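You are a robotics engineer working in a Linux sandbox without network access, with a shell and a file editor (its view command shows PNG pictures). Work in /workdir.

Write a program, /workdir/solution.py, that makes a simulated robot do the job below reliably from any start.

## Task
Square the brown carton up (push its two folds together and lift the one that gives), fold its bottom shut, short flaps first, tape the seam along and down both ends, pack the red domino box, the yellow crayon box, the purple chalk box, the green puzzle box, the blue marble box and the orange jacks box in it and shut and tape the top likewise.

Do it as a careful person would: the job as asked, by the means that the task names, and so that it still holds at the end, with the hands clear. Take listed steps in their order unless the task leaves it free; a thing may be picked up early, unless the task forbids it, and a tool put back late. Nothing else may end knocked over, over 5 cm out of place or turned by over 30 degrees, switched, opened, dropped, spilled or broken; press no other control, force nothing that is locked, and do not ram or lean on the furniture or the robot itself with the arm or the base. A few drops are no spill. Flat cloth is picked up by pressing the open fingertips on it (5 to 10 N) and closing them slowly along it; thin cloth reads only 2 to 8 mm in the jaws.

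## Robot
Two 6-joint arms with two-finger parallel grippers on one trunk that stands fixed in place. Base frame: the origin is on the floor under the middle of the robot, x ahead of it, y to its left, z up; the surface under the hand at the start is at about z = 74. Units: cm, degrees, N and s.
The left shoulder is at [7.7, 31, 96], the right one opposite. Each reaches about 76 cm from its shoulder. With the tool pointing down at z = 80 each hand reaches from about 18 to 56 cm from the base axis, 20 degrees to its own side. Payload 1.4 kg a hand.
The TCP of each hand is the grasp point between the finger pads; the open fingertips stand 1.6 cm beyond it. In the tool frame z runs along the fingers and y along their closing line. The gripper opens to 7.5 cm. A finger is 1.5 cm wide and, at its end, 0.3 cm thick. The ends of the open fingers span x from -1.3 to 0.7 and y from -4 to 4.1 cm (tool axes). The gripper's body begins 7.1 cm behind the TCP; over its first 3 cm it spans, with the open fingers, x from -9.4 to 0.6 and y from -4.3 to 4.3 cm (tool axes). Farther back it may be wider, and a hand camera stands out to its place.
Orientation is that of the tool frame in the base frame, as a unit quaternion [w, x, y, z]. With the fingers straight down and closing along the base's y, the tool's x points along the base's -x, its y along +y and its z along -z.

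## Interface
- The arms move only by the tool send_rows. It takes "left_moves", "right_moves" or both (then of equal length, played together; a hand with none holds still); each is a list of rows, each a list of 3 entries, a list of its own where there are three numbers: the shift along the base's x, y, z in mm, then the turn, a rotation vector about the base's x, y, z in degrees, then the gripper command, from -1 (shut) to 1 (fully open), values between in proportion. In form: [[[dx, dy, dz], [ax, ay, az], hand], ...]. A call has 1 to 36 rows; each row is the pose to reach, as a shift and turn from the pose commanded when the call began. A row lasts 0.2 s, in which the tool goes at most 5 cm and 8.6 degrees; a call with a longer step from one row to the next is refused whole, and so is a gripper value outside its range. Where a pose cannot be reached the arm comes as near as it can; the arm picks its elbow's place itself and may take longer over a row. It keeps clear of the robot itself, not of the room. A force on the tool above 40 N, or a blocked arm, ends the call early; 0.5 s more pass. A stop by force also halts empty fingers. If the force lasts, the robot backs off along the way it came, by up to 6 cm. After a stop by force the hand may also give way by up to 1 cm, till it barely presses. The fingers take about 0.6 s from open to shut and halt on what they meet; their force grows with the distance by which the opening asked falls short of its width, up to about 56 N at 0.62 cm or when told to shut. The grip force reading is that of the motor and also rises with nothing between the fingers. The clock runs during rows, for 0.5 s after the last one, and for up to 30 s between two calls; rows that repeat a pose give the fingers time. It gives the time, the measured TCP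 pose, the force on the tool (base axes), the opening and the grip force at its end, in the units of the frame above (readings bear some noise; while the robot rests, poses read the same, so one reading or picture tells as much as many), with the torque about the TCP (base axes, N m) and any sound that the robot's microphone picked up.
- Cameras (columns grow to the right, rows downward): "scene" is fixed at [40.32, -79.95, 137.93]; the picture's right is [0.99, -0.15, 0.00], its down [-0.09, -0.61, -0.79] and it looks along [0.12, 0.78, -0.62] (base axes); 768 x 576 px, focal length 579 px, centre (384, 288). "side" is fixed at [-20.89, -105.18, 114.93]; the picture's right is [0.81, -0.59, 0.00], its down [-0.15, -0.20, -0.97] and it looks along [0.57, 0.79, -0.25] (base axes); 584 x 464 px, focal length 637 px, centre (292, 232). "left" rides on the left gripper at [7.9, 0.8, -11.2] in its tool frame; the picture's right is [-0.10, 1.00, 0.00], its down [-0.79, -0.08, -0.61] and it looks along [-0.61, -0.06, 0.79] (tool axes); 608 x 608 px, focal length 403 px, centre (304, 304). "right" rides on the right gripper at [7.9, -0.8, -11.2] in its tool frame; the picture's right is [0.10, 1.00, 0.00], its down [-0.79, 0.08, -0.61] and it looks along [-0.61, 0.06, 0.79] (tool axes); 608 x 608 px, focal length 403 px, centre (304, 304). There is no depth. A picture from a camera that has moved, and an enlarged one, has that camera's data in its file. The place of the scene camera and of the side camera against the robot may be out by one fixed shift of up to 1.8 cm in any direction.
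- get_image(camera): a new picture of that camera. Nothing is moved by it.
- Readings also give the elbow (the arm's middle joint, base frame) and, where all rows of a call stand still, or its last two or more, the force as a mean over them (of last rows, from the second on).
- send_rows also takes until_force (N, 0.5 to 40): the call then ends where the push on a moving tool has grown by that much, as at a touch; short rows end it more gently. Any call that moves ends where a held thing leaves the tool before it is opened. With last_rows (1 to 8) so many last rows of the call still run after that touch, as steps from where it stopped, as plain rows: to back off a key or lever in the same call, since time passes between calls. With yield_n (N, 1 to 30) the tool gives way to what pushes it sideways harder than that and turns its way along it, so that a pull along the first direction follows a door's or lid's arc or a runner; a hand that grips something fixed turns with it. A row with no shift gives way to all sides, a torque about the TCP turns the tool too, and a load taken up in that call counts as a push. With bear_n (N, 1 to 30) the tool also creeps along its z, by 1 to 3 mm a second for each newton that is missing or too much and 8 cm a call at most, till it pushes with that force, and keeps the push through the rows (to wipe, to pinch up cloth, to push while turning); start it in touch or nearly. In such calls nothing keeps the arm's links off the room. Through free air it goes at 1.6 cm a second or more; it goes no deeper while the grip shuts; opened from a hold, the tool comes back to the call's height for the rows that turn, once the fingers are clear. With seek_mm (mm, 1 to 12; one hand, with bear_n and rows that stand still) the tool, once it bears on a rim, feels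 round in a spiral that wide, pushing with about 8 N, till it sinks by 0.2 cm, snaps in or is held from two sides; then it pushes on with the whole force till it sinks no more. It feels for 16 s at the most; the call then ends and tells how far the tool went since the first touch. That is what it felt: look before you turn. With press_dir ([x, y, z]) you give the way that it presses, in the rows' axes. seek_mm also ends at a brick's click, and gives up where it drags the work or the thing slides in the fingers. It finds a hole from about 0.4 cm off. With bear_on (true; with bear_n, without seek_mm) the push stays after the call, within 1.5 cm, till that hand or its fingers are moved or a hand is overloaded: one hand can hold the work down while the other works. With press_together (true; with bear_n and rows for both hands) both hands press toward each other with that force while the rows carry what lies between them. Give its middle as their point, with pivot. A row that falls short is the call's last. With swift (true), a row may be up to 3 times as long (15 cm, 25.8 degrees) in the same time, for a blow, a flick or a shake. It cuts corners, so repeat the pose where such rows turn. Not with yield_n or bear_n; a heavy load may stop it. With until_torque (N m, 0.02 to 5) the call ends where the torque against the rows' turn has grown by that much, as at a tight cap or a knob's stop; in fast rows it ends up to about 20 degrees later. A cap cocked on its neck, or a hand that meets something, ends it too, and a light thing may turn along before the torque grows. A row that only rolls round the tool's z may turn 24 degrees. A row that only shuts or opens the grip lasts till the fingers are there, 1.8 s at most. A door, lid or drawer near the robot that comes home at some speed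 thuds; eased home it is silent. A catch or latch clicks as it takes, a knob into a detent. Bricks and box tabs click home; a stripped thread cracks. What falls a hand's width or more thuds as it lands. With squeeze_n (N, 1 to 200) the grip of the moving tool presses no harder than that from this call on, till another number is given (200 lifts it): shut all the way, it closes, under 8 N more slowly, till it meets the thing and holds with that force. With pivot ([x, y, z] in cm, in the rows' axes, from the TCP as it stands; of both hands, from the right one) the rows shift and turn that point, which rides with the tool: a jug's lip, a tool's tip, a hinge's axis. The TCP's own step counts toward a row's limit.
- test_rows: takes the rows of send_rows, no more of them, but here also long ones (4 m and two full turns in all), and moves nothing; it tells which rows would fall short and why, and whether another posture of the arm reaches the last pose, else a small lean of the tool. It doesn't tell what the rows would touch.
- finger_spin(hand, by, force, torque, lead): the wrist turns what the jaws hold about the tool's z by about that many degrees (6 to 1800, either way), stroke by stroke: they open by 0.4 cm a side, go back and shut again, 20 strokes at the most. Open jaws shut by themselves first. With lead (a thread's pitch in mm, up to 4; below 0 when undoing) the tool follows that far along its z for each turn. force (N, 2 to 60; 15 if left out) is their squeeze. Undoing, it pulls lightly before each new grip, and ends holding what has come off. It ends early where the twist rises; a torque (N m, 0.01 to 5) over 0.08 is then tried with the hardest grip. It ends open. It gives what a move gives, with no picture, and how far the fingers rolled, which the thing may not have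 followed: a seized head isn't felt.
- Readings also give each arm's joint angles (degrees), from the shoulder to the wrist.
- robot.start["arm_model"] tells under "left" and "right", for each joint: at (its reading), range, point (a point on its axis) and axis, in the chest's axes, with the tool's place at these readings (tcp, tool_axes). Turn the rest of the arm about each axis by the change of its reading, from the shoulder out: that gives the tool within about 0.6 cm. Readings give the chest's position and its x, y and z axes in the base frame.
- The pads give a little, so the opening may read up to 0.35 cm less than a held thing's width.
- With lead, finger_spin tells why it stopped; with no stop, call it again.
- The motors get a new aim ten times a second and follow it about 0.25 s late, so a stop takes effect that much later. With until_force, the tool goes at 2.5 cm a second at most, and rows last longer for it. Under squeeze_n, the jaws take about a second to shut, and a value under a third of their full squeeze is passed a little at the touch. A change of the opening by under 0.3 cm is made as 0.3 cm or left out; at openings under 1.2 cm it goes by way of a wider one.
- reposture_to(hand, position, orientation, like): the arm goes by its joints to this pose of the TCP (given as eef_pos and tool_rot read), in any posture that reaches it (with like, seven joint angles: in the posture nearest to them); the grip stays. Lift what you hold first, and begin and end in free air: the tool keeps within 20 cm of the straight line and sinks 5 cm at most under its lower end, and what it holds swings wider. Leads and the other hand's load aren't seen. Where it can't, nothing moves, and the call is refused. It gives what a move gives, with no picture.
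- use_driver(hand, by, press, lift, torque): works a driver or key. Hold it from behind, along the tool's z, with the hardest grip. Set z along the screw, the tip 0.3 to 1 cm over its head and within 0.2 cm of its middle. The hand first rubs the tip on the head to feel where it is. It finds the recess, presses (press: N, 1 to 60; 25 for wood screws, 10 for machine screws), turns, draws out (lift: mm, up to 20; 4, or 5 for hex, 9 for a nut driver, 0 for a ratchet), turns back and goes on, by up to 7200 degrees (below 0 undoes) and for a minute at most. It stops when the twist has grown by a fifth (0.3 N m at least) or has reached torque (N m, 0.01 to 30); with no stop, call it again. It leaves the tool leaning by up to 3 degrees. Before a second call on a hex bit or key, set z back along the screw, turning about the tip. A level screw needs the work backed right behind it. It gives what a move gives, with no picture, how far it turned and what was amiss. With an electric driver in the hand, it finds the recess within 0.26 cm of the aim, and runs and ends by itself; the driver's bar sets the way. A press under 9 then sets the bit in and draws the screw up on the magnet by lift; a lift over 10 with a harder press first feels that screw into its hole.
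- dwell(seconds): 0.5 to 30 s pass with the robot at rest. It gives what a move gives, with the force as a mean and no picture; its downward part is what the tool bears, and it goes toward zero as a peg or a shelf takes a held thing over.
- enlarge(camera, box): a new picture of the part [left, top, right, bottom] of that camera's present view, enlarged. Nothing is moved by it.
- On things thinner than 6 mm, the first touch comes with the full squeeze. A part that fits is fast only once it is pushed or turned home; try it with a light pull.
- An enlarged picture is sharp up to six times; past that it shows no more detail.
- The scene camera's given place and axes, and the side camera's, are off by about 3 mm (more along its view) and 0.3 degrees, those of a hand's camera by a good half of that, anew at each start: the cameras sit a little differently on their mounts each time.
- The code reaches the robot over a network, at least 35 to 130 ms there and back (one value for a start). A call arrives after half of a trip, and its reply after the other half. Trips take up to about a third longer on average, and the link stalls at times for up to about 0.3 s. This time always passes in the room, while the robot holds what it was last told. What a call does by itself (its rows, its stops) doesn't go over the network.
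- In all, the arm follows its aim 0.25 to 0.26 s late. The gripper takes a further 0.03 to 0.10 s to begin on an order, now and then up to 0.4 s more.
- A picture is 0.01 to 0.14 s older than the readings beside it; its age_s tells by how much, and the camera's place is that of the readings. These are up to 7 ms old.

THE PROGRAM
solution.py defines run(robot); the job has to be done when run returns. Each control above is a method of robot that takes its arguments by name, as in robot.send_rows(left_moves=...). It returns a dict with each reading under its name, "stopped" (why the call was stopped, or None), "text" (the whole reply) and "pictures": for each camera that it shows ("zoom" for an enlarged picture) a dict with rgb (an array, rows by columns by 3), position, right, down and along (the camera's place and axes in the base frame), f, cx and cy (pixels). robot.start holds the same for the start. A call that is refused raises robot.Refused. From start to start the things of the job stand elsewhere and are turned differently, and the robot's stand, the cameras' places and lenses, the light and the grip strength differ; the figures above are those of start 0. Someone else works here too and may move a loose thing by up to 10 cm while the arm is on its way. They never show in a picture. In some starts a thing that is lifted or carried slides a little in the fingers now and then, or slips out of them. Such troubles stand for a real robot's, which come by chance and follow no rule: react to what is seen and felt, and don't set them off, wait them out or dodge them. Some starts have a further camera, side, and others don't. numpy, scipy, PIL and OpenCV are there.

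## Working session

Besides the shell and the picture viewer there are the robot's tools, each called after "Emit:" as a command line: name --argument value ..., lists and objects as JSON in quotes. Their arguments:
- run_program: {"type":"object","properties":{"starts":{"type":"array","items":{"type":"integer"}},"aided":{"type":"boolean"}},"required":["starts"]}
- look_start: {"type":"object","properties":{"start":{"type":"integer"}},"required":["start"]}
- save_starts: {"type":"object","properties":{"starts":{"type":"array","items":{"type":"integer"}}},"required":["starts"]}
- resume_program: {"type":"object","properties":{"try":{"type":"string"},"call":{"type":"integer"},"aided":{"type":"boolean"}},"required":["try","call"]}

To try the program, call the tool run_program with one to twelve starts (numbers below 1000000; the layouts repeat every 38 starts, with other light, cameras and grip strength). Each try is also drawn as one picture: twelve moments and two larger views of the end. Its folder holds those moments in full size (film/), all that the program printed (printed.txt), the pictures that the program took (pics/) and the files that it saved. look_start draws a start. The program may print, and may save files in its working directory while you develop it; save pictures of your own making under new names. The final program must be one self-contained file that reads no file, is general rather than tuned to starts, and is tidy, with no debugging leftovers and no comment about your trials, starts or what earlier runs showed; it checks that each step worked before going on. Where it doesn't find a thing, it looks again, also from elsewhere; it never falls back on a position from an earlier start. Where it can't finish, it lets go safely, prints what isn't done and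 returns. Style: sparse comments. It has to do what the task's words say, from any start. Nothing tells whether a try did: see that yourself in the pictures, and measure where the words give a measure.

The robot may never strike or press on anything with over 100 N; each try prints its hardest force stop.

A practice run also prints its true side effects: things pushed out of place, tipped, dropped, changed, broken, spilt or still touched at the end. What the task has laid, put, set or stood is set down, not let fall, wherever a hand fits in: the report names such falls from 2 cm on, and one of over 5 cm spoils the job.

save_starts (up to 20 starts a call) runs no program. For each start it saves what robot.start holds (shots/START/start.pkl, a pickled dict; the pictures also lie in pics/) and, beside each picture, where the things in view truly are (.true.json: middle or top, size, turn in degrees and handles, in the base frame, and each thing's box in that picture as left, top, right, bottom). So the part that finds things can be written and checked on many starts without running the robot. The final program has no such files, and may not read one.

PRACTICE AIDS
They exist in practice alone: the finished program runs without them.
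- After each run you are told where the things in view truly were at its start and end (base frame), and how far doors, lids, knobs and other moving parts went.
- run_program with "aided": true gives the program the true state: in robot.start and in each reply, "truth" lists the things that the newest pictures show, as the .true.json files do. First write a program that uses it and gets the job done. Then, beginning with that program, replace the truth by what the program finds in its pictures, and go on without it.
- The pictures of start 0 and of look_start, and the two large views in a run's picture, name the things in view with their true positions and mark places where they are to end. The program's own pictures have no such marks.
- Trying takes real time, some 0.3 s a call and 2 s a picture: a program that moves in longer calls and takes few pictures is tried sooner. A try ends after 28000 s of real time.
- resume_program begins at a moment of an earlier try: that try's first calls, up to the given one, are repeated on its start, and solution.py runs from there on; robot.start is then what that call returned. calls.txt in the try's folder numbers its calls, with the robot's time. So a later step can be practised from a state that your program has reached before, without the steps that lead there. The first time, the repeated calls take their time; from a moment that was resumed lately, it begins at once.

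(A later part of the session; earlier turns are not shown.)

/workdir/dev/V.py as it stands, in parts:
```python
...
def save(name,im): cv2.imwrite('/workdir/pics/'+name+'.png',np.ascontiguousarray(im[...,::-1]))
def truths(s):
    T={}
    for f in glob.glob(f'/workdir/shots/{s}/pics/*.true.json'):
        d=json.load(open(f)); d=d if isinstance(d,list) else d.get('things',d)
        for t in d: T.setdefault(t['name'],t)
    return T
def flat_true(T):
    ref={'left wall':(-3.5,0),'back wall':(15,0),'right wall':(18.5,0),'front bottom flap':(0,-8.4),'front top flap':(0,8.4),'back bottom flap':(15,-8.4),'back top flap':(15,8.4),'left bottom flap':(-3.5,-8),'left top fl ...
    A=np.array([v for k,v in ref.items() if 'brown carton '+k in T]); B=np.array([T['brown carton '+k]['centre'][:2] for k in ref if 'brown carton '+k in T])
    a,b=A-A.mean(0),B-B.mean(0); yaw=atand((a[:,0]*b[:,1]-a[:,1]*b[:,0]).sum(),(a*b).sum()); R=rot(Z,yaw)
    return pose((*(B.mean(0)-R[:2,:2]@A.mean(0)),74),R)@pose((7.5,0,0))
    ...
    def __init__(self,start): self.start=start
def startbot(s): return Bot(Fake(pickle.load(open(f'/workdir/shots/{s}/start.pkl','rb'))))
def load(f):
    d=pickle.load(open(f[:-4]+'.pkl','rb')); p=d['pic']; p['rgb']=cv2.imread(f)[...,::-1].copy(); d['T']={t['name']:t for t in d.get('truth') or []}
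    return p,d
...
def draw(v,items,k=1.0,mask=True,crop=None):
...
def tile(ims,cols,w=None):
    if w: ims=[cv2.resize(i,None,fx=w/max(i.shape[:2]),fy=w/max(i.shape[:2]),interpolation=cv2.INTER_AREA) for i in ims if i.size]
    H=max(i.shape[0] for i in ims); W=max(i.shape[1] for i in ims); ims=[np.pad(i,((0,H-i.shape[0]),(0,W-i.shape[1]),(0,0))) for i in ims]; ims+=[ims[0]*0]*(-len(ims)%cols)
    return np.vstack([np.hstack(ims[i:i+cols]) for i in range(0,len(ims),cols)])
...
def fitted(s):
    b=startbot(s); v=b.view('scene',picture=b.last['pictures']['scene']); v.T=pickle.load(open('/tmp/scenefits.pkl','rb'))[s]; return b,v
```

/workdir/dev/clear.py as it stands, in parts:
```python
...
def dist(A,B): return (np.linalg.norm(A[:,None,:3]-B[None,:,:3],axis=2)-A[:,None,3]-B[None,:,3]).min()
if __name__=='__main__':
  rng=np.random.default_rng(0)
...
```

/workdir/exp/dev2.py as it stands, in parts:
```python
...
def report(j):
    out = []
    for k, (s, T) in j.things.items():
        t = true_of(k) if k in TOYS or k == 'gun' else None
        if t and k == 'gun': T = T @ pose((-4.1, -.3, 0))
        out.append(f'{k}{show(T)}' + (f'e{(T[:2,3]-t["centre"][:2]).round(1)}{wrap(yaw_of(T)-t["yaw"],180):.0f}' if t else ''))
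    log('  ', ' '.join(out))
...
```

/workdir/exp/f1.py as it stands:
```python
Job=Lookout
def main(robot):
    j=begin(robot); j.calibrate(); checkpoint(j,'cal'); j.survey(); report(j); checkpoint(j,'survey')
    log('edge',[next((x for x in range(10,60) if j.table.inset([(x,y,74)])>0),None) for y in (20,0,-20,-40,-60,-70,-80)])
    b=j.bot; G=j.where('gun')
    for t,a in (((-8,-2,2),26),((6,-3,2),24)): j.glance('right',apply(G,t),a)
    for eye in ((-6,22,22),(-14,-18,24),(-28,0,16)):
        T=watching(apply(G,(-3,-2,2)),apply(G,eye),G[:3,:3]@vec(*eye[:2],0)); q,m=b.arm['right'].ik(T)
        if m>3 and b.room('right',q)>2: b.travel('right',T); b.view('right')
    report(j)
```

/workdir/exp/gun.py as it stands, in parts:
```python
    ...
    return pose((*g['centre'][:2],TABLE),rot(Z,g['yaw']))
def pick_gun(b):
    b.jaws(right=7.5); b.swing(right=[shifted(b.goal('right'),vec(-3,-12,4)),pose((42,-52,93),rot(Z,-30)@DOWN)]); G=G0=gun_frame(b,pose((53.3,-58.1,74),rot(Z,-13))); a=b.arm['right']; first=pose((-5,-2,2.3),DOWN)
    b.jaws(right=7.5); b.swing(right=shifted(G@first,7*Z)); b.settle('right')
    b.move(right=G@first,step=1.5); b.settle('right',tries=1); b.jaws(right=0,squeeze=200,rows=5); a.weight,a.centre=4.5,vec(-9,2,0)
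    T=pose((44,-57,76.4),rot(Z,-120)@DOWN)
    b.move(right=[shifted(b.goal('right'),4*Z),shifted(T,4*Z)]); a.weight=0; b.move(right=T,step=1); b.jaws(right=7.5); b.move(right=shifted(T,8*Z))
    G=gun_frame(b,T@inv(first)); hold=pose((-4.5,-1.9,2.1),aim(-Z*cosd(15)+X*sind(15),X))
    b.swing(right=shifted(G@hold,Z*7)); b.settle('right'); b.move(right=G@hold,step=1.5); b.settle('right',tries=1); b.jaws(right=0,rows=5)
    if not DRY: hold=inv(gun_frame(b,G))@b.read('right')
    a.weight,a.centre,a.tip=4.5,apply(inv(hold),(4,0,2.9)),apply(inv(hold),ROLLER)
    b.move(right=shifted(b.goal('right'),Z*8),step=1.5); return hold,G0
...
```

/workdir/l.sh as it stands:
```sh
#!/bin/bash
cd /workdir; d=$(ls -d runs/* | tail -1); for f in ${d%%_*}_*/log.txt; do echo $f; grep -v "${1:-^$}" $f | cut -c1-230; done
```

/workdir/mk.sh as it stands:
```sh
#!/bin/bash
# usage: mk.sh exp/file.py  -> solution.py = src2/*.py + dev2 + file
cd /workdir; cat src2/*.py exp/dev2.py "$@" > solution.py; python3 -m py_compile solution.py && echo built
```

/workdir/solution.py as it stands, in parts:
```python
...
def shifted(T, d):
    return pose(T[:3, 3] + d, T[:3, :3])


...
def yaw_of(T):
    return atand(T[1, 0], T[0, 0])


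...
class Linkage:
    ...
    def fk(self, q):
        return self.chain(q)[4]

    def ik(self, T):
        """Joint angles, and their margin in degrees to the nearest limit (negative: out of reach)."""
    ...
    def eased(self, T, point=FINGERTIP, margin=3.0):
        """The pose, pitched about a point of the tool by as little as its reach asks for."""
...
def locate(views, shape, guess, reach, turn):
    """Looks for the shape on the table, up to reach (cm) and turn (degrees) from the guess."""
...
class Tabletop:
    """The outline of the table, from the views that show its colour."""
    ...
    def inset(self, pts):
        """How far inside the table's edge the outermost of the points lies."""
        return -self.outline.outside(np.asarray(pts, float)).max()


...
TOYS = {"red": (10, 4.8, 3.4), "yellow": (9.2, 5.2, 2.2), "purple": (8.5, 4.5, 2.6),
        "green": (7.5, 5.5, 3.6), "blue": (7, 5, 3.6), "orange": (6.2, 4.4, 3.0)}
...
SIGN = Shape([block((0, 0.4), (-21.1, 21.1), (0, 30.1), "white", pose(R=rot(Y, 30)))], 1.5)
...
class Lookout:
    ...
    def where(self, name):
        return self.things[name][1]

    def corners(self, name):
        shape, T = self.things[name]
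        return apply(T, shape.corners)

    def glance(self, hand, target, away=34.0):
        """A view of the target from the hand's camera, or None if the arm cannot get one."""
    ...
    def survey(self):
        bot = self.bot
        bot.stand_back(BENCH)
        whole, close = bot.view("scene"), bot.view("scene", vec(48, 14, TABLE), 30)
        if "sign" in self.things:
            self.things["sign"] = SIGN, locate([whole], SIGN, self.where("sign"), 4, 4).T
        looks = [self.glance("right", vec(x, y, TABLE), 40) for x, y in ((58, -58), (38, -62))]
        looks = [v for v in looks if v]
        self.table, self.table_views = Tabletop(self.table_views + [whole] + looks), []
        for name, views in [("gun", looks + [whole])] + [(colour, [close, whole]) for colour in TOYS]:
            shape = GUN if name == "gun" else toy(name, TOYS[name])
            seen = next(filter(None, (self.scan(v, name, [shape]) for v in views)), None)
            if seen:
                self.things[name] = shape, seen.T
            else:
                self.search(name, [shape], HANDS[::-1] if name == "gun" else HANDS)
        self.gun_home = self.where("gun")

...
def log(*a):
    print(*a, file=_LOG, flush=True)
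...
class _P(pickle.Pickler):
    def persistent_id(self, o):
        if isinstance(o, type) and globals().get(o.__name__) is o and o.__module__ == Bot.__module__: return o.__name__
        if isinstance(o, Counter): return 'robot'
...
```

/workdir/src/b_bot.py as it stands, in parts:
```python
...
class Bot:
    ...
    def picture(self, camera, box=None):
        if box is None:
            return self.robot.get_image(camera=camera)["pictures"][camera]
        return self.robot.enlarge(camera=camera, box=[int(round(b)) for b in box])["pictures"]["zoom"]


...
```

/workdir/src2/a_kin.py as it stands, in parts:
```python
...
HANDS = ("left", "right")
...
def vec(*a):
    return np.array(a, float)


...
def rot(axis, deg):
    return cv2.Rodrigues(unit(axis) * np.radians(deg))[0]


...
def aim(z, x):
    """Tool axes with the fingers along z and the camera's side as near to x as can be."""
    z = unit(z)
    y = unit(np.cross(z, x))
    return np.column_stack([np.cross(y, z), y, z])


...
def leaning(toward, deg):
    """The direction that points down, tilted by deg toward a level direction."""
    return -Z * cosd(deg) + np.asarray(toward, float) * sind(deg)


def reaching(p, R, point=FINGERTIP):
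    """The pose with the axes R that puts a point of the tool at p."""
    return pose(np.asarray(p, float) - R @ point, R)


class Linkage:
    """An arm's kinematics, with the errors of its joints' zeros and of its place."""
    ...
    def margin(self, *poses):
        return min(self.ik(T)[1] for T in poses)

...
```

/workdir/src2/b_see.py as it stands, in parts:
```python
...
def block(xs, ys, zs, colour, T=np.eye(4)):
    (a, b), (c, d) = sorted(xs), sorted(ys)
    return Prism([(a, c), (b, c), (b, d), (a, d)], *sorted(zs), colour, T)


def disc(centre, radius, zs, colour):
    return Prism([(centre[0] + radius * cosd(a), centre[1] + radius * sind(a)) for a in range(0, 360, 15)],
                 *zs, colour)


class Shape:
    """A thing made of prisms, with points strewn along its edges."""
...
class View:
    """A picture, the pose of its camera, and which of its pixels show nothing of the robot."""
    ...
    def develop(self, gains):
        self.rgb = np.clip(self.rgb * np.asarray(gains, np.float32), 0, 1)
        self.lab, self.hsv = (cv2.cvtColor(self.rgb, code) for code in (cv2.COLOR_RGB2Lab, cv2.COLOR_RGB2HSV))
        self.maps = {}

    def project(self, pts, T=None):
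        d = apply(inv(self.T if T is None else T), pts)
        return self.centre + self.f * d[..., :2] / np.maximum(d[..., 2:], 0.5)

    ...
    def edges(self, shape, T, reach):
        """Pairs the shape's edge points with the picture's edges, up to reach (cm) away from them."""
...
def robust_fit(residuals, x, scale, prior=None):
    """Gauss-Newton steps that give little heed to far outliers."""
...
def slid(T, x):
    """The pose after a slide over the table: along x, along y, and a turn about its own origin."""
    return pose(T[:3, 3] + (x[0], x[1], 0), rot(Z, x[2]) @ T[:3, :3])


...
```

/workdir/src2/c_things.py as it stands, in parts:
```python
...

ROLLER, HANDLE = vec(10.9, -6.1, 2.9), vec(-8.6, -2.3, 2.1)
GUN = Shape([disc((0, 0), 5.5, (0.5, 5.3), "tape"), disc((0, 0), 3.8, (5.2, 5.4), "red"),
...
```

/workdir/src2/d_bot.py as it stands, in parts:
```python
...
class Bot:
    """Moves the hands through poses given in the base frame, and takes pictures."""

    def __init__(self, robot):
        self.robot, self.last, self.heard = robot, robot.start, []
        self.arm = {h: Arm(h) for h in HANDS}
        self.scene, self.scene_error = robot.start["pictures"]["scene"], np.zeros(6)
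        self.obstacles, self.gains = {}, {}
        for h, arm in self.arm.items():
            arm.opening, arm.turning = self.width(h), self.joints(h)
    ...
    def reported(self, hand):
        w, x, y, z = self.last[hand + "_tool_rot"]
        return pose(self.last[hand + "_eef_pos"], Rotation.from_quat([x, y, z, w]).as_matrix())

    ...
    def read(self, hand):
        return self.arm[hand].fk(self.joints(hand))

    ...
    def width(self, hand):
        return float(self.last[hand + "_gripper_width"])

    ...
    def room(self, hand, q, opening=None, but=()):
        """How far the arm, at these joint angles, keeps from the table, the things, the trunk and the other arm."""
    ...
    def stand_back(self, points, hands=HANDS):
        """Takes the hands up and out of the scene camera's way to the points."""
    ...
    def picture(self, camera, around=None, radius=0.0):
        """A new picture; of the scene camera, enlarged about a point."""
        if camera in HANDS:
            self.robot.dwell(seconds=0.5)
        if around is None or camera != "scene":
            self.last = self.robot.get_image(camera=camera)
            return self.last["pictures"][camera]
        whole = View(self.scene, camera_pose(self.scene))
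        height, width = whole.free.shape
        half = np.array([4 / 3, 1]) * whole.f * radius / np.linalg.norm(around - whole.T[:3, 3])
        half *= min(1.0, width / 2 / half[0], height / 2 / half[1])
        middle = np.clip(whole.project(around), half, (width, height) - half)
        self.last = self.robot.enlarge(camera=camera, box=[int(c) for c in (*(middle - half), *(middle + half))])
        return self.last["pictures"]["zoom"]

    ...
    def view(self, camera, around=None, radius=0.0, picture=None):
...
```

```bash
cd /workdir; python3 - <<'EOF'
p='src2/d_bot.py'; s=open(p).read()
s=s.replace("            self.robot.dwell(seconds=0.5)\n","            self.last = self.robot.dwell(seconds=0.5)\n")
s=s.replace('''            self.last = self.robot.get_image(camera=camera)
            return self.last["pictures"][camera]''','''            return self.robot.get_image(camera=camera)["pictures"][camera]''')
s=s.replace('''        self.last = self.robot.enlarge(camera=camera, box=[int(c) for c in (*(middle - half), *(middle + half))])
        return self.last["pictures"]["zoom"]''','''        box = [int(c) for c in (*(middle - half), *(middle + half))]
        return self.robot.enlarge(camera=camera, box=box)["pictures"]["zoom"]''')
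open(p,'w').write(s)
EOF
cat > dev/dry.py <<'EOF'
"""Dry run with a toy renderer. usage: dry.py start[,start...] [-v] [-f (skip calibration)]"""
import sys, os, pickle, runpy, numpy as np, glob, json, cv2, colorsys, time
from scipy.spatial.transform import Rotation as Ro
os.environ['OMP_NUM_THREADS']='1'; cv2.setNumThreads(1)
def one(s):
    os.makedirs(f'/tmp/dry/{s}',exist_ok=True); os.chdir(f'/tmp/dry/{s}'); open('log.txt','w').close()
    G={'__name__':'solution'}; exec(compile(open('/workdir/solution.py').read(),'/workdir/solution.py','exec'),G); g=type('g',(),G); G['DRY']=True
    pose,placed,apply,inv=G['pose'],G['placed'],G['apply'],G['inv']; log=G['log']
    W=pickle.load(open('/workdir/dev/worlds.pkl','rb'))[s]
    world={k:({'carton':G['FLAT'],'gun':G['GUN'],'sign':G['SIGN']}.get(k) or G['toy'](k,G['TOYS'][k]),T) for k,T in W.items() if k!='table'}
    table=G['Shape']([G['block']((0,70),(-62,62),(-2,0),'table')],50),W['table']
    def rgb(c):
        if c in ('black','white'): return np.full(3,.1 if c=='black' else .8)
        h,_,lo,hi=G['COLOURS'][c]; return np.array(colorsys.hsv_to_rgb(h%360/360,(lo+min(hi,.95))/2,.65))
    def render(p,T,f,c):
        H,Wd=p['rgb'].shape[:2]; im=np.full((H,Wd,3),(110,100,92),'u1'); faces=[]; j=G['_J'][0]
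        things={**world,**(j.things if getattr(j,'gun_home',None) is not None else {}),**SHOWN}
        for name,(sh,U) in [('table',table),*things.items()]:
            for part in sh.parts:
                P=apply(inv(T)@U,part.corners); n=len(P)//2
                for k,idx in enumerate([[i,(i+1)%n,n+(i+1)%n,n+i] for i in range(n)]+[list(range(n)),list(range(n,2*n))]):
                    nw=U[:3,:3]@part.normals[k]; Q=P[idx]
                    if (T[:3,:3].T@nw)@Q[0]<0:
                        C=[]
                        for a,b in zip(Q,np.roll(Q,-1,0)):
                            if a[2]>1: C.append(a)
                            if (a[2]>1)!=(b[2]>1): C.append(a+(b-a)*(1-a[2])/(b[2]-a[2]))
                        if len(C)>2: C=np.array(C); faces.append((1e5 if name=='table' else np.linalg.norm(Q.mean(0))-3*apply(U,part.corners[idx])[:,2].mean()*(sh is G['FLAT'] or name=='gun'),c+f*C[:,:2]/C[:,2:]-.5,rgb(part.colour)*(.8+.2*nw[2]+.13*nw[0]+.06*nw[1])))
        for _,uv,col in sorted(faces,key=lambda t:-t[0]): cv2.fillConvexPoly(im,(uv*16).round().astype('i4'),(col*255).tolist(),cv2.LINE_AA,4)
        return dict(rgb=im,position=T[:3,3],right=T[:3,0],down=T[:3,1],along=T[:3,2],f=f,cx=c[0],cy=c[1])
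    SHOWN={}
    class Mock:
        class Refused(Exception): pass
        def __init__(self): self.start=pickle.load(open(f'/workdir/shots/{s}/start.pkl','rb')); self.pics=self.start['pictures']; self.rows=self.calls=self.shots=0; self.M={}
        def rep(self):
            b=G['_J'][0].bot; r=dict(b.last,stopped=None,text=''); r.pop('pictures',None); self.calls+=1
            for h in G['HANDS']:
                a=b.arm[h]; T=a.nominal.fk(a.ik(a.goal)[0]); x,y,z,w=Ro.from_matrix(T[:3,:3]).as_quat(); r[h+'_eef_pos']=list(T[:3,3]); r[h+'_tool_rot']=[w,x,y,z]; r[h+'_gripper_width']=max(a.opening,getattr(G['_J'][0],'_w',{}).get(h,0))
            return r
        def send_rows(self,**k):
            for key in ('left_moves','right_moves'):
                if key in k:
                    R=k[key]; assert 1<=len(R)<=36; P=np.array([[0,0,0]]+[r[0] for r in R]); assert np.linalg.norm(np.diff(P,axis=0),axis=1).max()<=50
            self.rows+=len(R); return self.rep()
        def dwell(self,**k): return self.rep()
        def get_image(self,camera):
            p=self.pics[camera]; T=G['camera_pose'](p); self.shots+=1
            if camera in G['HANDS']:
                b=G['_J'][0].bot; old,b.last=b.last,self.start; M=inv(b.reported(camera))@T; b.last=old; T=b.reported(camera)@M
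            return {'pictures':{camera:render(p,T,p['f'],np.array([p['cx'],p['cy']]))}}
        def enlarge(self,camera,box):
            p=self.pics[camera]; H,Wd=p['rgb'].shape[:2]; assert 0<=box[0]<box[2]<=Wd and 0<=box[1]<box[3]<=H,box; k=Wd/(box[2]-box[0]); self.shots+=1
            return {'pictures':{'zoom':render(p,G['camera_pose'](p),p['f']*k,(np.array([p['cx'],p['cy']])-box[:2])*k)}}
    see=G['Lookout'].see_carton
    def seeing(self,shapes=None,guess=None,*a,**k):
        SHOWN['carton']=((shapes or [self.things['carton'][0]])[0],self.where('carton') if guess is None else guess); r=see(self,shapes,guess,*a,**k); self.things['carton']=SHOWN.pop('carton'); return r
    G['Lookout'].see_carton=seeing
    hard=G['expect']
    def soft(c,msg):
        if not c and any(w in msg for w in ('reach','room','way','place','get a')): hard(c,msg)
    G['expect']=soft
    if '-f' in sys.argv:
        def cal(self):
            self.things.update(carton=world['carton'],sign=world['sign']); self.bot.stand_back(G['BENCH']); self.table_views=[self.glance('left',np.array([40.,5,74]),45)]
        G['Lookout'].calibrate=cal
        class S:
            def __init__(self,views,shape,T,*a,**k): self.shape,self.T,self.sure,self.merit,self.share,self.count,self.score,self.doubt=shape,T,True,1,1,99,1,0
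        loc=G['locate']; G['locate']=lambda views,shape,T,*a,**k: S(views,shape,T) if hasattr(G['_J'][0],'gun_home') else loc(views,shape,T,*a,**k)
    cmd=G['Arm'].command; LEAD={}
    def command(self,T,push):
        U=cmd(self,T,push)
        if np.any(push): k=G['origin'](('play','move','press','settle','command')); LEAD[k]=max(LEAD.get(k,0),G['gap'](T,U)[0])
        return U
    G['Arm'].command=command
    play=G['Bot'].play; EASE={}; eased=G['Linkage'].eased; last=[0]
    def easing(self,T,*a,**k):
        U=eased(self,T,*a,**k)
        if sys._getframe(2).f_code.co_name=='move' or sys._getframe(1).f_code.co_name=='move': last[0]=max(last[0],G['gap'](T,U)[1])
        return U
    G['Linkage'].eased=easing
    def playing(self,poses,push=None,**o):
        k=G['origin'](('play','move','press','settle','travel','playing')).split('>')[-1]
        if last[0]>4: EASE[k]=max(EASE.get(k,0),round(last[0]))
        last[0]=0; play(self,poses,push,**o)
        for h in poses:
            a=self.arm[h]; r=self.room(h,a.ik(a.goal)[0],but=('table','carton',*getattr(G['_J'][0],'_but',()))+(() if k.split(':')[0] not in ('take','put','pick_gun','lay_gun','set_in') else tuple(self.obstacles)))
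            if r<0: log('  !! ROOM',k,h,round(r,1))
    G['Bot'].play=playing
    m=Mock(); t0=time.time(); G['run'](m); L=open('log.txt').readlines(); seen=set(); out=''
    for l in L:
        if ('-v' in sys.argv or '!!' in l or 'ABORT' in l) and l[:34] not in seen: out+=l[:250]; seen.add(l[:34])
    return f'{s}: {time.time()-t0:.0f}s calls {m.calls} rows {m.rows} pics {m.shots} '+(str({k:round(v,1) for k,v in LEAD.items() if v>9}) if '-l' in sys.argv else '')+(str({k:v for k,v in EASE.items() if v>12}) if '-e' in sys.argv else '')+'\n'+out
if __name__=='__main__':
    from multiprocessing import Pool
    S=range(38) if sys.argv[1]=='all' else [int(a) for a in sys.argv[1].split(',')]
    for o in Pool(2,maxtasksperchild=1).imap(one,S):
        if sys.argv[1]!='all' or o.count('\n')>1 or '{\'' in o: print(o,end='',flush=True)
EOF
cat > /tmp/t10.py <<'EOF'
exec(open('/workdir/dev/V.py').read())
R=pickle.load(open('/tmp/R.pkl','rb')); W={}
for s in range(38):
    T=truths(s); b,v=fitted(s); C=flat_true(T); w={'carton':C}
    S=locate([v],SIGN,shifted(pose(C[:3,3]),(24,0,0)),24,45); w['sign']=S.T
    for k,t in T.items():
        c=k.split()[0]
        if c in TOYS and k.endswith('box'): w[c]=placed(*t['centre'][:2],t['yaw'])
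    g=[r for r in R if r[0]=='gun' and r[1]==s and r[5]>.4 and r[6]>.6]
    w['gun']=placed(g[0][3],g[0][4],g[0][8]) if g and abs(g[0][8])<50 else S.T@placed(-14,-35,0,0)
    V=[b.view(c,picture=b.last['pictures'][c]) for c in ('left','right')]+[v]; tab=Tabletop(V); yaw=yaw_of(S.T) if s==31 else 0
    e=min(next((x for x in range(10,60) if tab.inset([(x,y,74)])>0),99) for y in (15,0,-15,-30))
    w['table']=placed(e,-23,0) if s!=31 else placed(38,14,yaw); W[s]=w
    print(s,'edge',e,'sign',S.T[:2,3].round(),round(yaw_of(S.T)),'gun',w['gun'][:2,3].round(),round(yaw_of(w['gun'])),'' if g else '?',len(w)-4)
pickle.dump(W,open('/workdir/dev/worlds.pkl','wb'))
EOF
python3 /tmp/t10.py | paste - - ; cp /tmp/scenefits.pkl dev/; ./mk.sh exp/f1.py; python3 dev/dry.py 8,4 -v
```

```text
0 edge 29 sign [ 76. -20.] 1 gun [ 63. -56.] 1 ? 6	1 edge 29 sign [ 71. -23.] 0 gun [ 55. -51.] -7  6
2 edge 30 sign [ 65. -25.] 0 gun [ 51. -60.] 0 ? 6	3 edge 19 sign [ 65. -19.] 0 gun [ 51. -54.] 0 ? 6
4 edge 24 sign [ 71. -29.] 2 gun [ 58. -64.] 2 ? 6	5 edge 24 sign [ 68. -18.] -5 gun [ 50. -48.] 15  6
6 edge 32 sign [ 81. -32.] 2 gun [ 69. -68.] 2 ? 6	7 edge 29 sign [ 73. -17.] -6 gun [ 55. -51.] -6 ? 6
8 edge 29 sign [ 68. -17.] 1 gun [ 55. -52.] 1 ? 6	9 edge 26 sign [72. -9.] 12 gun [ 59. -46.] 9  6
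10 edge 13 sign [ 63. -27.] 2 gun [ 50. -63.] 2 ? 6	11 edge 19 sign [ 61. -24.] 7 gun [ 40. -39.] -6  6
12 edge 34 sign [ 69. -28.] 1 gun [ 56. -63.] 1 ? 6	13 edge 24 sign [ 70. -20.] 0 gun [ 56. -55.] 0 ? 6
14 edge 24 sign [ 60. -17.] -3 gun [ 59. -57.] -16  6	15 edge 24 sign [ 71. -23.] -4 gun [ 60. -56.] 13  6
16 edge 19 sign [ 58. -27.] 0 gun [ 44. -59.] 13  6	17 edge 34 sign [ 81. -13.] 6 gun [ 68. -54.] -4  6
18 edge 29 sign [ 77. -20.] 4 gun [ 55. -51.] 27  6	19 edge 13 sign [ 65. -25.] 0 gun [ 51. -60.] 0 ? 6
20 edge 24 sign [ 72. -27.] -2 gun [ 57. -61.] -2 ? 6	21 edge 29 sign [ 75. -14.] 0 gun [ 62. -49.] 0 ? 6
22 edge 29 sign [ 75. -14.] 3 gun [ 54. -53.] 6  6	23 edge 29 sign [ 74. -26.] -8 gun [ 54. -55.] -29  6
24 edge 29 sign [ 75. -14.] 0 gun [ 53. -45.] -9  6	25 edge 29 sign [ 75. -29.] -5 gun [ 58. -62.] -5 ? 6
26 edge 38 sign [ 85. -30.] 0 gun [ 71. -65.] 0 ? 6	27 edge 19 sign [ 60. -29.] 0 gun [ 46. -64.] 0 ? 6
28 edge 33 sign [78. -5.] 3 gun [ 66. -41.] 3 ? 6	29 edge 18 sign [ 64. -28.] -8 gun [ 51. -60.] 5  6
30 edge 24 sign [ 70. -12.] -6 gun [ 53. -45.] -6 ? 6	31 edge 35 sign [66. 33.] 53 gun [89. -0.] 50  6
32 edge 27 sign [ 72. -16.] -1 gun [ 57. -51.] -1 ? 6	33 edge 28 sign [ 74. -35.] 4 gun [ 62. -70.] 4 ? 6
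34 edge 24 sign [ 67. -19.] -15 gun [ 58. -58.] 24  6	35 edge 24 sign [ 68. -42.] -8 gun [ 50. -75.] -8 ? 6
36 edge 34 sign [ 82. -24.] -1 gun [ 67. -59.] -1 ? 6	37 edge 29 sign [ 76. -29.] 1 gun [ 62. -64.] 1 ? 6
built
8: 1s calls 2 rows 17 pics 3 
  !! FAIL calibrate:1026>viewpoints:890 the left hand cannot get a look at the carton
ABORT Failure('the left hand cannot get a look at the carton') [('main', 1170), ('calibrate', 1026), ('viewpoints', 890)]
4: 1s calls 4 rows 23 pics 3 
  !! FAIL calibrate:1026>viewpoints:890 the left hand cannot get a look at the carton
ABORT Failure('the left hand cannot get a look at the carton') [('main', 1170), ('calibrate', 1026), ('viewpoints', 890)]
```

```bash
cd /workdir; sed -i 's/^TRUNK = .*/TRUNK = np.array([(0, y, 85, 11) for y in range(-36, 37, 9)] + [(0, 0, z, 8) for z in range(95, 140, 9)], float)/' src2/d_bot.py; ./mk.sh exp/f1.py; python3 dev/dry.py 8,4 -v
```

```text
built
8: 7s calls 48 rows 336 pics 28 
  cal sllllllllrrrrrrrrs [0 1 0 0 1 1 1 1 1 1 1 2 2 2 1 1 2 0] (42.9,-27.0,-92) [-0.  -0.  -0.1  0.  -0.1  0.1] [-0.2  0.2 -0.3  0.2  0.  -0.3]
# cal
   carton(42.9,-27.0,-92) sign(68.1,-16.9,1) gun(54.7,-51.9,1) red(41.5,15.7,-13) yellow(42.0,4.4,-69) purple(68.9,16.4,7) green(57.2,28.9,40) blue(37.1,27.4,-57) orange(59.4,2.5,36)
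# survey
edge [30, 30, 30, 30, 30, 30, 30]
4: 7s calls 54 rows 374 pics 30 
  cal sllllllllrrrrrrrrs [0 3 1 1 1 2 2 3 1 1 1 1 2 2 1 1 1 0] (48.4,-30.4,-68) [-0.1 -0.1  0.  -0.  -0.1 -0.2] [ 0.   0.1  0.2 -0.2  0.   0.1]
# cal
   carton(48.4,-30.4,-68) sign(70.8,-28.4,2) gun(58.2,-63.7,2) red(50.8,-1.4,10) yellow(57.5,18.7,9) purple(33.6,-0.4,-52) green(45.1,10.8,-105) blue(34.7,20.6,56) orange(66.1,1.5,-101)
# survey
edge [40, 25, 25, 25, 25, 25, 25]
```

Emit:
run_program --starts '[8,4]' --aided true

```text
start 8: the program ran to its end; ended at 108 s after 73 calls; force stops 0; side effects: none; picture: runs/048_start8/film.png
truly, at the start (base frame, cm): brown carton middle [43.2, -19.4, 74.2], turned -92.0 degrees; red domino box middle [41.5, 15.8, 75.7], turned -13.0 degrees; brown carton inside top [39.2, -19.3, 81.8], turned -92.0 degrees; yellow crayon box middle [42.1, 4.5, 75.1], turned 111.0 degrees; purple chalk box middle [69.0, 16.5, 75.3], turned -173.0 degrees; green puzzle box middle [57.2, 28.9, 75.8], turned 40.0 degrees; blue marble box middle [37.2, 27.4, 75.8], turned -57.0 degrees; orange jacks box middle [59.5, 2.6, 75.5], turned -144.0 degrees; brown carton left bottom flap middle [35.3, -15.7, 74.8], turned to 0.0 degrees (shut 90.0, open 0.0); brown carton front bottom flap middle [34.8, -19.1, 74.2], turned to 0.0 degrees (shut 90.0, open 0.0); brown carton left wall middle [43.3, -15.9, 74.8], turned to 2.0 degrees (shut 90.0, open 0.0); brown carton back bottom flap middle [34.3, -34.1, 75.1], turned to 0.0 degrees (shut 90.0, open 0.0); brown carton back wall middle [42.7, -34.4, 75.1], turned to 178.0 degrees (shut 90.0, open 0.0); brown carton left top flap middle [51.3, -16.2, 74.8], turned to 0.0 degrees (shut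 90.0, open 0.0); brown carton front top flap middle [51.6, -19.7, 74.2], turned to 0.0 degrees (shut 90.0, open 0.0); brown carton right bottom flap middle [34.6, -37.7, 74.4], turned to -0.0 degrees (shut 90.0, open 0.0)
truly, at the end (base frame, cm): brown carton middle [43.2, -19.4, 74.2], turned -92.0 degrees; red domino box middle [41.5, 15.8, 75.7], turned -13.0 degrees; brown carton inside top [39.2, -19.3, 81.8], turned -92.0 degrees; yellow crayon box middle [42.1, 4.5, 75.1], turned 111.0 degrees; purple chalk box middle [69.0, 16.5, 75.3], turned -173.0 degrees; green puzzle box middle [57.2, 28.9, 75.8], turned 40.0 degrees; blue marble box middle [37.2, 27.4, 75.8], turned -57.0 degrees; orange jacks box middle [59.5, 2.6, 75.5], turned -144.0 degrees; red tape gun middle [53.3, -58.1, 76.9], turned -13.0 degrees; brown carton right wall middle [42.6, -37.9, 74.4], turned to 2.0 degrees (shut 90.0, open 0.0); brown carton right top flap middle [50.6, -38.2, 74.4], turned to -0.0 degrees (shut 90.0, open 0.0); brown carton right bottom flap middle [34.6, -37.7, 74.4], turned to -0.0 degrees (shut 90.0, open 0.0); brown carton back wall middle [42.7, -34.4, 75.1], turned to 178.0 degrees (shut 90.0, open 0.0); brown carton back top flap middle [51.1, -34.7, 75.1], turned to 0.0 degrees (shut 90.0, open 0.0); brown carton back bottom flap middle [34.3, -34.1, 75.1], turned to 0.0 degrees (shut 90.0, open 0.0); brown carton front top flap middle [51.6, -19.7, 74.2], turned to 0.0 degrees (shut 90.0, open 0.0)
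truly, parts that move: brown carton left bottom flap turns from 90 (shut) to 0 (open) degrees: 0 at the start, 0 to 0 on the way, 0 at the end; brown carton front bottom flap turns from 90 (shut) to 0 (open) degrees: 0 at the start, 0 to 0 on the way, 0 at the end; brown carton left wall turns from 90 (shut) to 0 (open) degrees: 2 at the start, 2 to 2 on the way, 2 at the end; brown carton back bottom flap turns from 90 (shut) to 0 (open) degrees: 0 at the start, 0 to 0 on the way, 0 at the end; brown carton back wall turns from 90 (shut) to 0 (open) degrees: 178 at the start, 178 to 178 on the way, 178 at the end; brown carton left top flap turns from 90 (shut) to 0 (open) degrees: 0 at the start, 0 to 0 on the way, 0 at the end; brown carton front top flap turns from 90 (shut) to 0 (open) degrees: 0 at the start, 0 to 0 on the way, 0 at the end; brown carton right bottom flap turns from 90 (shut) to 0 (open) degrees: -0 at the start, -0 to -0 on the way, -0 at the end

start 4: the program ran to its end; ended at 126 s after 82 calls; force stops 0; side effects: none; picture: runs/048_start4/film.png
truly, at the start (base frame, cm): brown carton middle [45.7, -23.6, 74.2], turned -68.0 degrees; red domino box middle [50.9, -1.4, 75.7], turned 10.0 degrees; brown carton inside top [42.0, -25.0, 81.8], turned -68.0 degrees; yellow crayon box middle [57.6, 18.8, 75.1], turned -171.0 degrees; purple chalk box middle [33.6, -0.4, 75.3], turned 127.0 degrees; green puzzle box middle [45.2, 10.8, 75.8], turned 75.0 degrees; blue marble box middle [34.8, 20.5, 75.8], turned 56.0 degrees; orange jacks box middle [66.2, 1.5, 75.5], turned 79.0 degrees; brown carton left bottom flap middle [37.0, -23.3, 74.8], turned to 0.0 degrees (shut 90.0, open 0.0); brown carton front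 bottom flap middle [37.9, -26.7, 74.2], turned to 0.0 degrees (shut 90.0, open 0.0); brown carton left wall middle [44.4, -20.3, 74.8], turned to 2.0 degrees (shut 90.0, open 0.0); pink gift tray middle [45.0, 57.8, 76.5], turned -90.0 degrees; brown carton back bottom flap middle [43.5, -40.6, 75.1], turned to 0.0 degrees (shut 90.0, open 0.0); brown carton back wall middle [51.3, -37.5, 75.1], turned to 178.0 degrees (shut 90.0, open 0.0); brown carton left top flap middle [51.8, -17.3, 74.8], turned to 0.0 degrees (shut 90.0, open 0.0); brown carton front top flap middle [53.5, -20.5, 74.2], turned to 0.0 degrees (shut 90.0, open 0.0)
truly, at the end (base frame, cm): brown carton middle [45.7, -23.6, 74.2], turned -68.0 degrees; red domino box middle [50.9, -1.4, 75.7], turned 10.0 degrees; brown carton inside top [42.0, -25.0, 81.8], turned -68.0 degrees; yellow crayon box middle [57.6, 18.8, 75.1], turned -171.0 degrees; purple chalk box middle [33.6, -0.4, 75.3], turned 127.0 degrees; green puzzle box middle [45.2, 10.8, 75.8], turned 75.0 degrees; blue marble box middle [34.8, 20.5, 75.8], turned 56.0 degrees; orange jacks box middle [66.2, 1.5, 75.5], turned 79.0 degrees; red tape gun middle [55.1, -62.4, 76.9], turned 0.0 degrees; brown carton right bottom flap middle [45.1, -43.7, 74.4], turned to -0.0 degrees (shut 90.0, open 0.0); brown carton back bottom flap middle [43.5, -40.6, 75.1], turned to 0.0 degrees (shut 90.0, open 0.0); brown carton right wall middle [52.6, -40.8, 74.4], turned to 2.0 degrees (shut 90.0, open 0.0); brown carton back wall middle [51.3, -37.5, 75.1], turned to 178.0 degrees (shut 90.0, open 0.0); brown carton right top flap middle [60.0, -37.8, 74.4], turned to -0.0 degrees (shut 90.0, open 0.0); brown carton back top flap middle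 [59.0, -34.4, 75.1], turned to 0.0 degrees (shut 90.0, open 0.0); brown carton front bottom flap middle [37.9, -26.7, 74.2], turned to 0.0 degrees (shut 90.0, open 0.0)
truly, parts that move: brown carton left bottom flap turns from 90 (shut) to 0 (open) degrees: 0 at the start, 0 to 0 on the way, 0 at the end; brown carton front bottom flap turns from 90 (shut) to 0 (open) degrees: 0 at the start, 0 to 0 on the way, 0 at the end; brown carton left wall turns from 90 (shut) to 0 (open) degrees: 2 at the start, 2 to 2 on the way, 2 at the end; brown carton back bottom flap turns from 90 (shut) to 0 (open) degrees: 0 at the start, 0 to 0 on the way, 0 at the end; brown carton back wall turns from 90 (shut) to 0 (open) degrees: 178 at the start, 178 to 178 on the way, 178 at the end; brown carton left top flap turns from 90 (shut) to 0 (open) degrees: 0 at the start, 0 to 0 on the way, 0 at the end; brown carton front top flap turns from 90 (shut) to 0 (open) degrees: 0 at the start, 0 to 0 on the way, 0 at the end; brown carton right bottom flap turns from 90 (shut) to 0 (open) degrees: -0 at the start, -0 to -0 on the way, -0 at the end
```

```bash
cd /workdir; ./l.sh
```

```text
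runs/048_start4/log.txt
  cal sllllllrrrrrrrrs [0 6 2 1 3 3 3 2 3 3 3 3 2 2 5 0] (48.1,-30.0,-68) [-0.3  0.7  0.3  5.5  0.5 -2.7] [-0.5 -0.3  0.6  0.8 -2.1  2.3]
CHECKPOINT cal call 58 t 91.5 real 65
   carton(48.1,-30.0,-68) sign(70.6,-28.0,2) gun(54.8,-62.0,5)e[-0.3  0.4]5 red(50.5,-0.8,10)e[-0.4  0.6]0 yellow(57.0,19.5,9)e[-0.6  0.7]0 purple(33.1,0.1,-53)e[-0.5  0.5]0 green(44.6,11.4,75)e[-0.6  0.6]-0 blue(34.0,21.1,60)e[-0
CHECKPOINT survey call 73 t 115.9 real 83
edge [38, 24, 24, 24, 24, 24, 24]
   carton(48.1,-30.0,-68) sign(70.6,-28.0,2) gun(54.8,-62.0,5)e[-0.3  0.4]5 red(50.5,-0.8,10)e[-0.4  0.6]0 yellow(57.0,19.5,9)e[-0.6  0.7]0 purple(33.1,0.1,-53)e[-0.5  0.5]0 green(44.6,11.4,75)e[-0.6  0.6]-0 blue(34.0,21.1,60)e[-0
runs/048_start8/log.txt
  cal sllllllllrrrrrrrrs [0 1 1 1 1 1 1 2 1 1 1 1 2 3 3 2 2 0] (42.9,-26.8,-92) [-0.1  0.1  0.7  2.5  0.9  2.1] [ 0.  -0.4  0.3 -0.  -0.2 -1.8]
CHECKPOINT cal call 54 t 75.2 real 57
   carton(42.9,-26.8,-92) sign(68.2,-16.6,1) gun(53.4,-58.0,-10)e[0.1 0.1]3 red(41.4,16.0,-13)e[-0.1  0.2]0 yellow(42.0,4.6,-69)e[-0.1  0.1]-0 purple(69.0,16.7,7)e[0.  0.2]-0 green(57.1,29.2,40)e[-0.1  0.3]0 blue(37.1,27.5,-58)e[-
CHECKPOINT survey call 64 t 96.8 real 71
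edge [29, 29, 29, 29, 29, 29, 30]
   carton(42.9,-26.8,-92) sign(68.2,-16.6,1) gun(53.4,-58.0,-10)e[0.1 0.1]3 red(41.4,16.0,-13)e[-0.1  0.2]0 yellow(42.0,4.6,-69)e[-0.1  0.1]-0 purple(69.0,16.7,7)e[0.  0.2]-0 green(57.1,29.2,40)e[-0.1  0.3]0 blue(37.1,27.5,-58)e[-
```

```bash
cd /workdir; cat >> dev/V.py <<'EOF'
class _U(pickle.Unpickler):
    def persistent_load(self, k): return None if k=='robot' else globals().get(k) or globals()['Lookout']
def kept(f):
    d=_U(open(f[:-4]+'.pk','rb')).load(); rgb=cv2.imread(f)[...,::-1].copy(); v=View(dict(rgb=rgb,f=d['f'],cx=d['c'][0],cy=d['c'][1]),d['T'])
    v.free=np.unpackbits(d['free'])[:rgb[...,0].size].reshape(rgb.shape[:2]).astype('f4'); v.develop(np.ones(3) if d['gains'] is None else d['gains']); v.things,v.truth,v.camera=d['things'],d['truth'],d['camera']; return v
def ck(name): return _U(open('/workdir/runs/'+name+'.ck','rb')).load()[2]
EOF
cat > /tmp/t11.py <<'EOF'
exec(open('/workdir/dev/V.py').read())
def gun(x):
    return Shape([disc((0,0),x[0],(x[1],x[2]),'tape'),disc((0,0),x[3],(x[2]-.1,x[2]+.1),'red'),block(x[4:6],x[6:8],x[8:10],'red'),disc(x[10:12],x[12],(.4,x[13]),'black')],.5)
ims=[]; data=[]
for s,G in ((8,placed(53.3+.0,-58.1+.2,-13)),(4,placed(55.1-.3,-62.4+.3,0))):
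    fs=[f for f in sorted(glob.glob(f'/workdir/runs/048_start{s}/s*_right.png')) if 'calibrate' not in f]; print([f[-22:] for f in fs]); data.append(([kept(f) for f in fs],G@pose((4.1,.3,0))))
x=np.array([5.5,.5,5.3,3.8,-19.2,-6.6,-3.4,-1.2,.6,3.6,10.9,-6.1,1.1,5.4,0,0,0,0,0,0.])
for reach in (.9,.7,.5,.4,.3,.25):
    sh=gun(x); Ts=[slid(G,x[14+3*i:]) for i,(_,G) in enumerate(data)]; pairs=[(i,v,*v.edges(sh,Ts[i],reach)) for i,(V,_) in enumerate(data) for v in V]
    C=sh.corners; 
    def bary(p):
        out=[]
        E=np.array([(a+o,b+o) for o,part in zip(np.cumsum([0]+[len(q.corners) for q in sh.parts]),sh.parts) for a,b,_,_ in part.edges]); A,B=C[E[:,0]],C[E[:,1]]
        t=np.clip(((p[:,None]-A)*(B-A)).sum(2)/((B-A)**2).sum(1),0,1); k=np.linalg.norm(A+t[...,None]*(B-A)-p[:,None],axis=2).argmin(1); return E[k],t[np.arange(len(p)),k][:,None]
    Bs=[bary(q[2]) for q in pairs]
    def fn(d):
        y=x+d; K=gun(y).corners; return np.concatenate([((v.project(apply(slid(data[i][1],y[14+3*i:]),K[E[:,0]]*(1-t)+K[E[:,1]]*t))-at)*n).sum(1)*.07 for (i,v,p,at,n,c),(E,t) in zip(pairs,Bs)])
    d,_=robust_fit(fn,0*x,reach/2,np.r_[np.full(14,3.),2,2,.3,2,2,.3]); x=x+d
print(x,np.median(np.abs(fn(0*x))))
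for i,(V,G) in enumerate(data): ims+=[draw(v,[(gun(x),slid(G,x[14+3*i:]))],1.6,mask=False,crop=20) for v in V[-4:]]
save('a',tile(ims,4,480))
EOF
python3 /tmp/t11.py
```

```text
['/s023_survey_right.png', '/s024_survey_right.png', 't8/s025_main_right.png', 't8/s026_main_right.png', 't8/s027_main_right.png']
['/s023_survey_right.png', '/s024_survey_right.png', 't4/s028_main_right.png', 't4/s029_main_right.png', 't4/s030_main_right.png']
[  5.4    0.85   5.6    3.75 -18.78  -5.83  -4.13  -1.94   1.64   4.07  10.93  -6.1    1.24   5.64  -0.04   0.42   0.1   -0.35   0.63   0.35] 0.06731343861962302
```

View /workdir/pics/a.png

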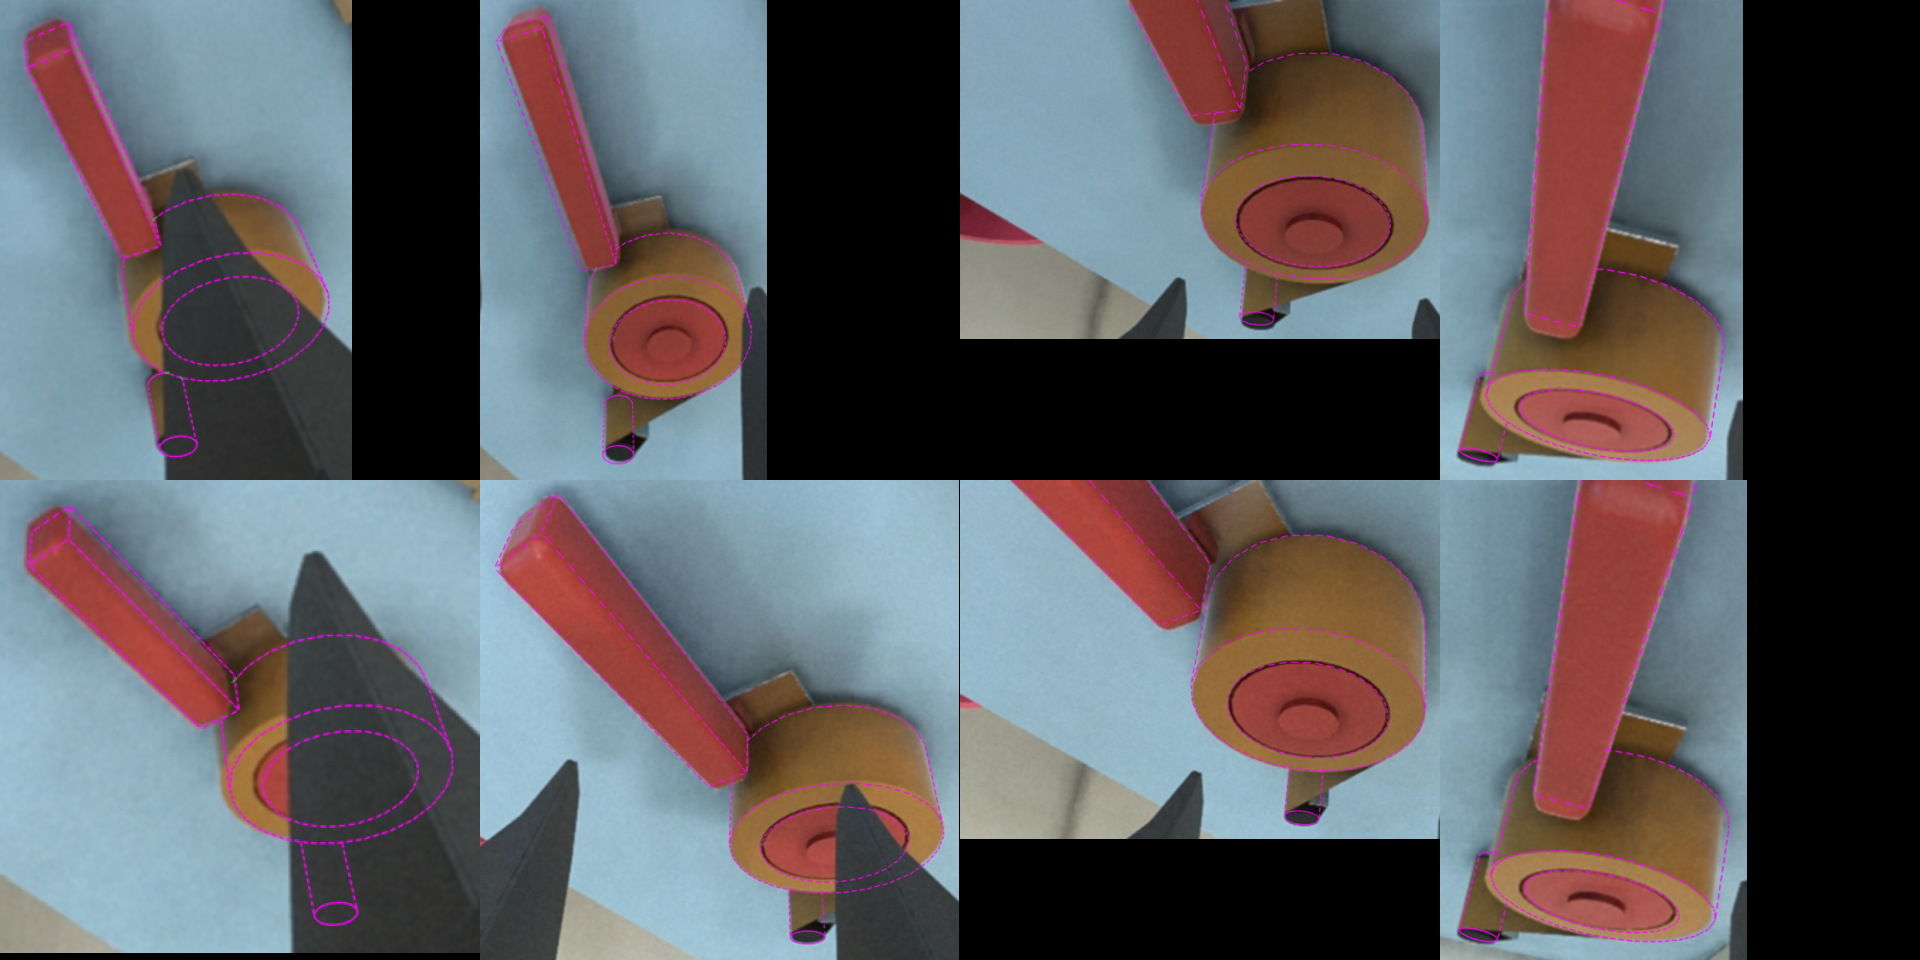

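```bash
cd /workdir; python3 - <<'EOF'
p='src2/c_things.py'; s=open(p).read()
i=s.index('ROLLER, HANDLE'); j=s.index('SIGN =')
s=s[:i]+'''ROLLER, HANDLE = vec(10.9, -6.1, 3.2), vec(-8.6, -3.0, 2.3)
GUN = Shape([disc((0, 0), 5.4, (0.8, 5.6), "tape"), disc((0, 0), 3.75, (5.5, 5.7), "red"),
             block((-18.8, -5.8), (-4.1, -1.9), (1.7, 4.1), "red"), disc(ROLLER, 1.2, (0.8, 5.6), "black")], 0.7)
'''+s[j:]
open(p,'w').write(s)
EOF
sed -i 's/pose((-4.1, -.3, 0))/pose((-4.0, -.8, 0))/' exp/dev2.py
cat > /tmp/t12.py <<'EOF'
exec(open('/workdir/dev/V.py').read())
W=pickle.load(open('/workdir/dev/worlds.pkl','rb')); L={h:Linkage(h) for h in HANDS}
for s in range(38):
    for c,sz in TOYS.items():
        T=W[s][c]; res={}
        for h in HANDS:
            for roll,yw in ((0,0),(0,12),(10,0),(10,12),(20,0),(20,12),(30,0),(30,20)):
                ok=[abs(lean) for f in (0,180) for lean in range(-30,61,10) for sg in (-1,1) for sy in (-1,1) for off in (-1.5,0,1.5) if L[h].margin(*[shifted(T@reaching((off,0,.6),rot(Z,f+sy*yw)@rot(X,sg*roll)@aim(leaning(X,lean),-X)),Z*k) for k in (0,4)])>3]
                if ok: res[h]=(roll,yw,min(ok)); break
        if not res or min(res.values())[:2]!=(0,0) or 'left' not in res or res['left'][0]>0: print(s,c,T[:2,3].round(),round(yaw_of(T)),res)
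EOF
python3 /tmp/t12.py
```

```text
2 purple [67.  3.] -80 {'left': (0, 12, 60), 'right': (30, 20, 40)}
4 orange [66.  2.] 79 {'left': (30, 0, 30), 'right': (0, 12, 60)}
5 orange [66. 18.] 80 {'left': (20, 0, 0)}
7 purple [68. 22.] 113 {'left': (0, 12, 50)}
9 green [69. 21.] 58 {'left': (0, 12, 60)}
10 orange [64.  8.] -84 {'left': (0, 12, 50), 'right': (20, 12, 60)}
12 red [ 62. -12.] -122 {'right': (0, 0, 30)}
12 orange [69. 12.] 55 {'left': (20, 12, 30)}
15 yellow [62. 22.] -86 {'left': (0, 12, 30)}
17 purple [72.  8.] -113 {}
18 yellow [64.  4.] -106 {'left': (20, 12, 40), 'right': (0, 0, 60)}
18 purple [70. 21.] 112 {'left': (0, 12, 60)}
21 purple [66. 17.] 67 {'left': (10, 12, 50)}
23 orange [68. 26.] 87 {'left': (20, 12, 0)}
24 yellow [67. 12.] 81 {'left': (20, 12, 40), 'right': (30, 20, 60)}
25 yellow [ 64. -17.] 7 {'right': (0, 0, 30)}
25 purple [63. 19.] 87 {'left': (10, 12, 10)}
26 orange [65. -4.] 50 {'left': (30, 20, 20), 'right': (0, 0, 40)}
28 purple [72. 28.] -96 {'left': (30, 0, 20)}
30 orange [66. 25.] 62 {'left': (0, 12, 30)}
32 green [63. 12.] 89 {'left': (0, 12, 60), 'right': (20, 12, 50)}
33 yellow [73.  3.] 129 {'left': (0, 12, 60)}
33 purple [ 63. -22.] -111 {'right': (0, 0, 20)}
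33 orange [59. -6.] 59 {'left': (30, 0, 0), 'right': (0, 0, 30)}
36 purple [ 71. -13.] -4 {'right': (0, 0, 50)}
36 orange [74.  8.] 28 {'left': (20, 12, 60)}
37 purple [66.  1.] -144 {'left': (10, 12, 60), 'right': (0, 0, 50)}
```

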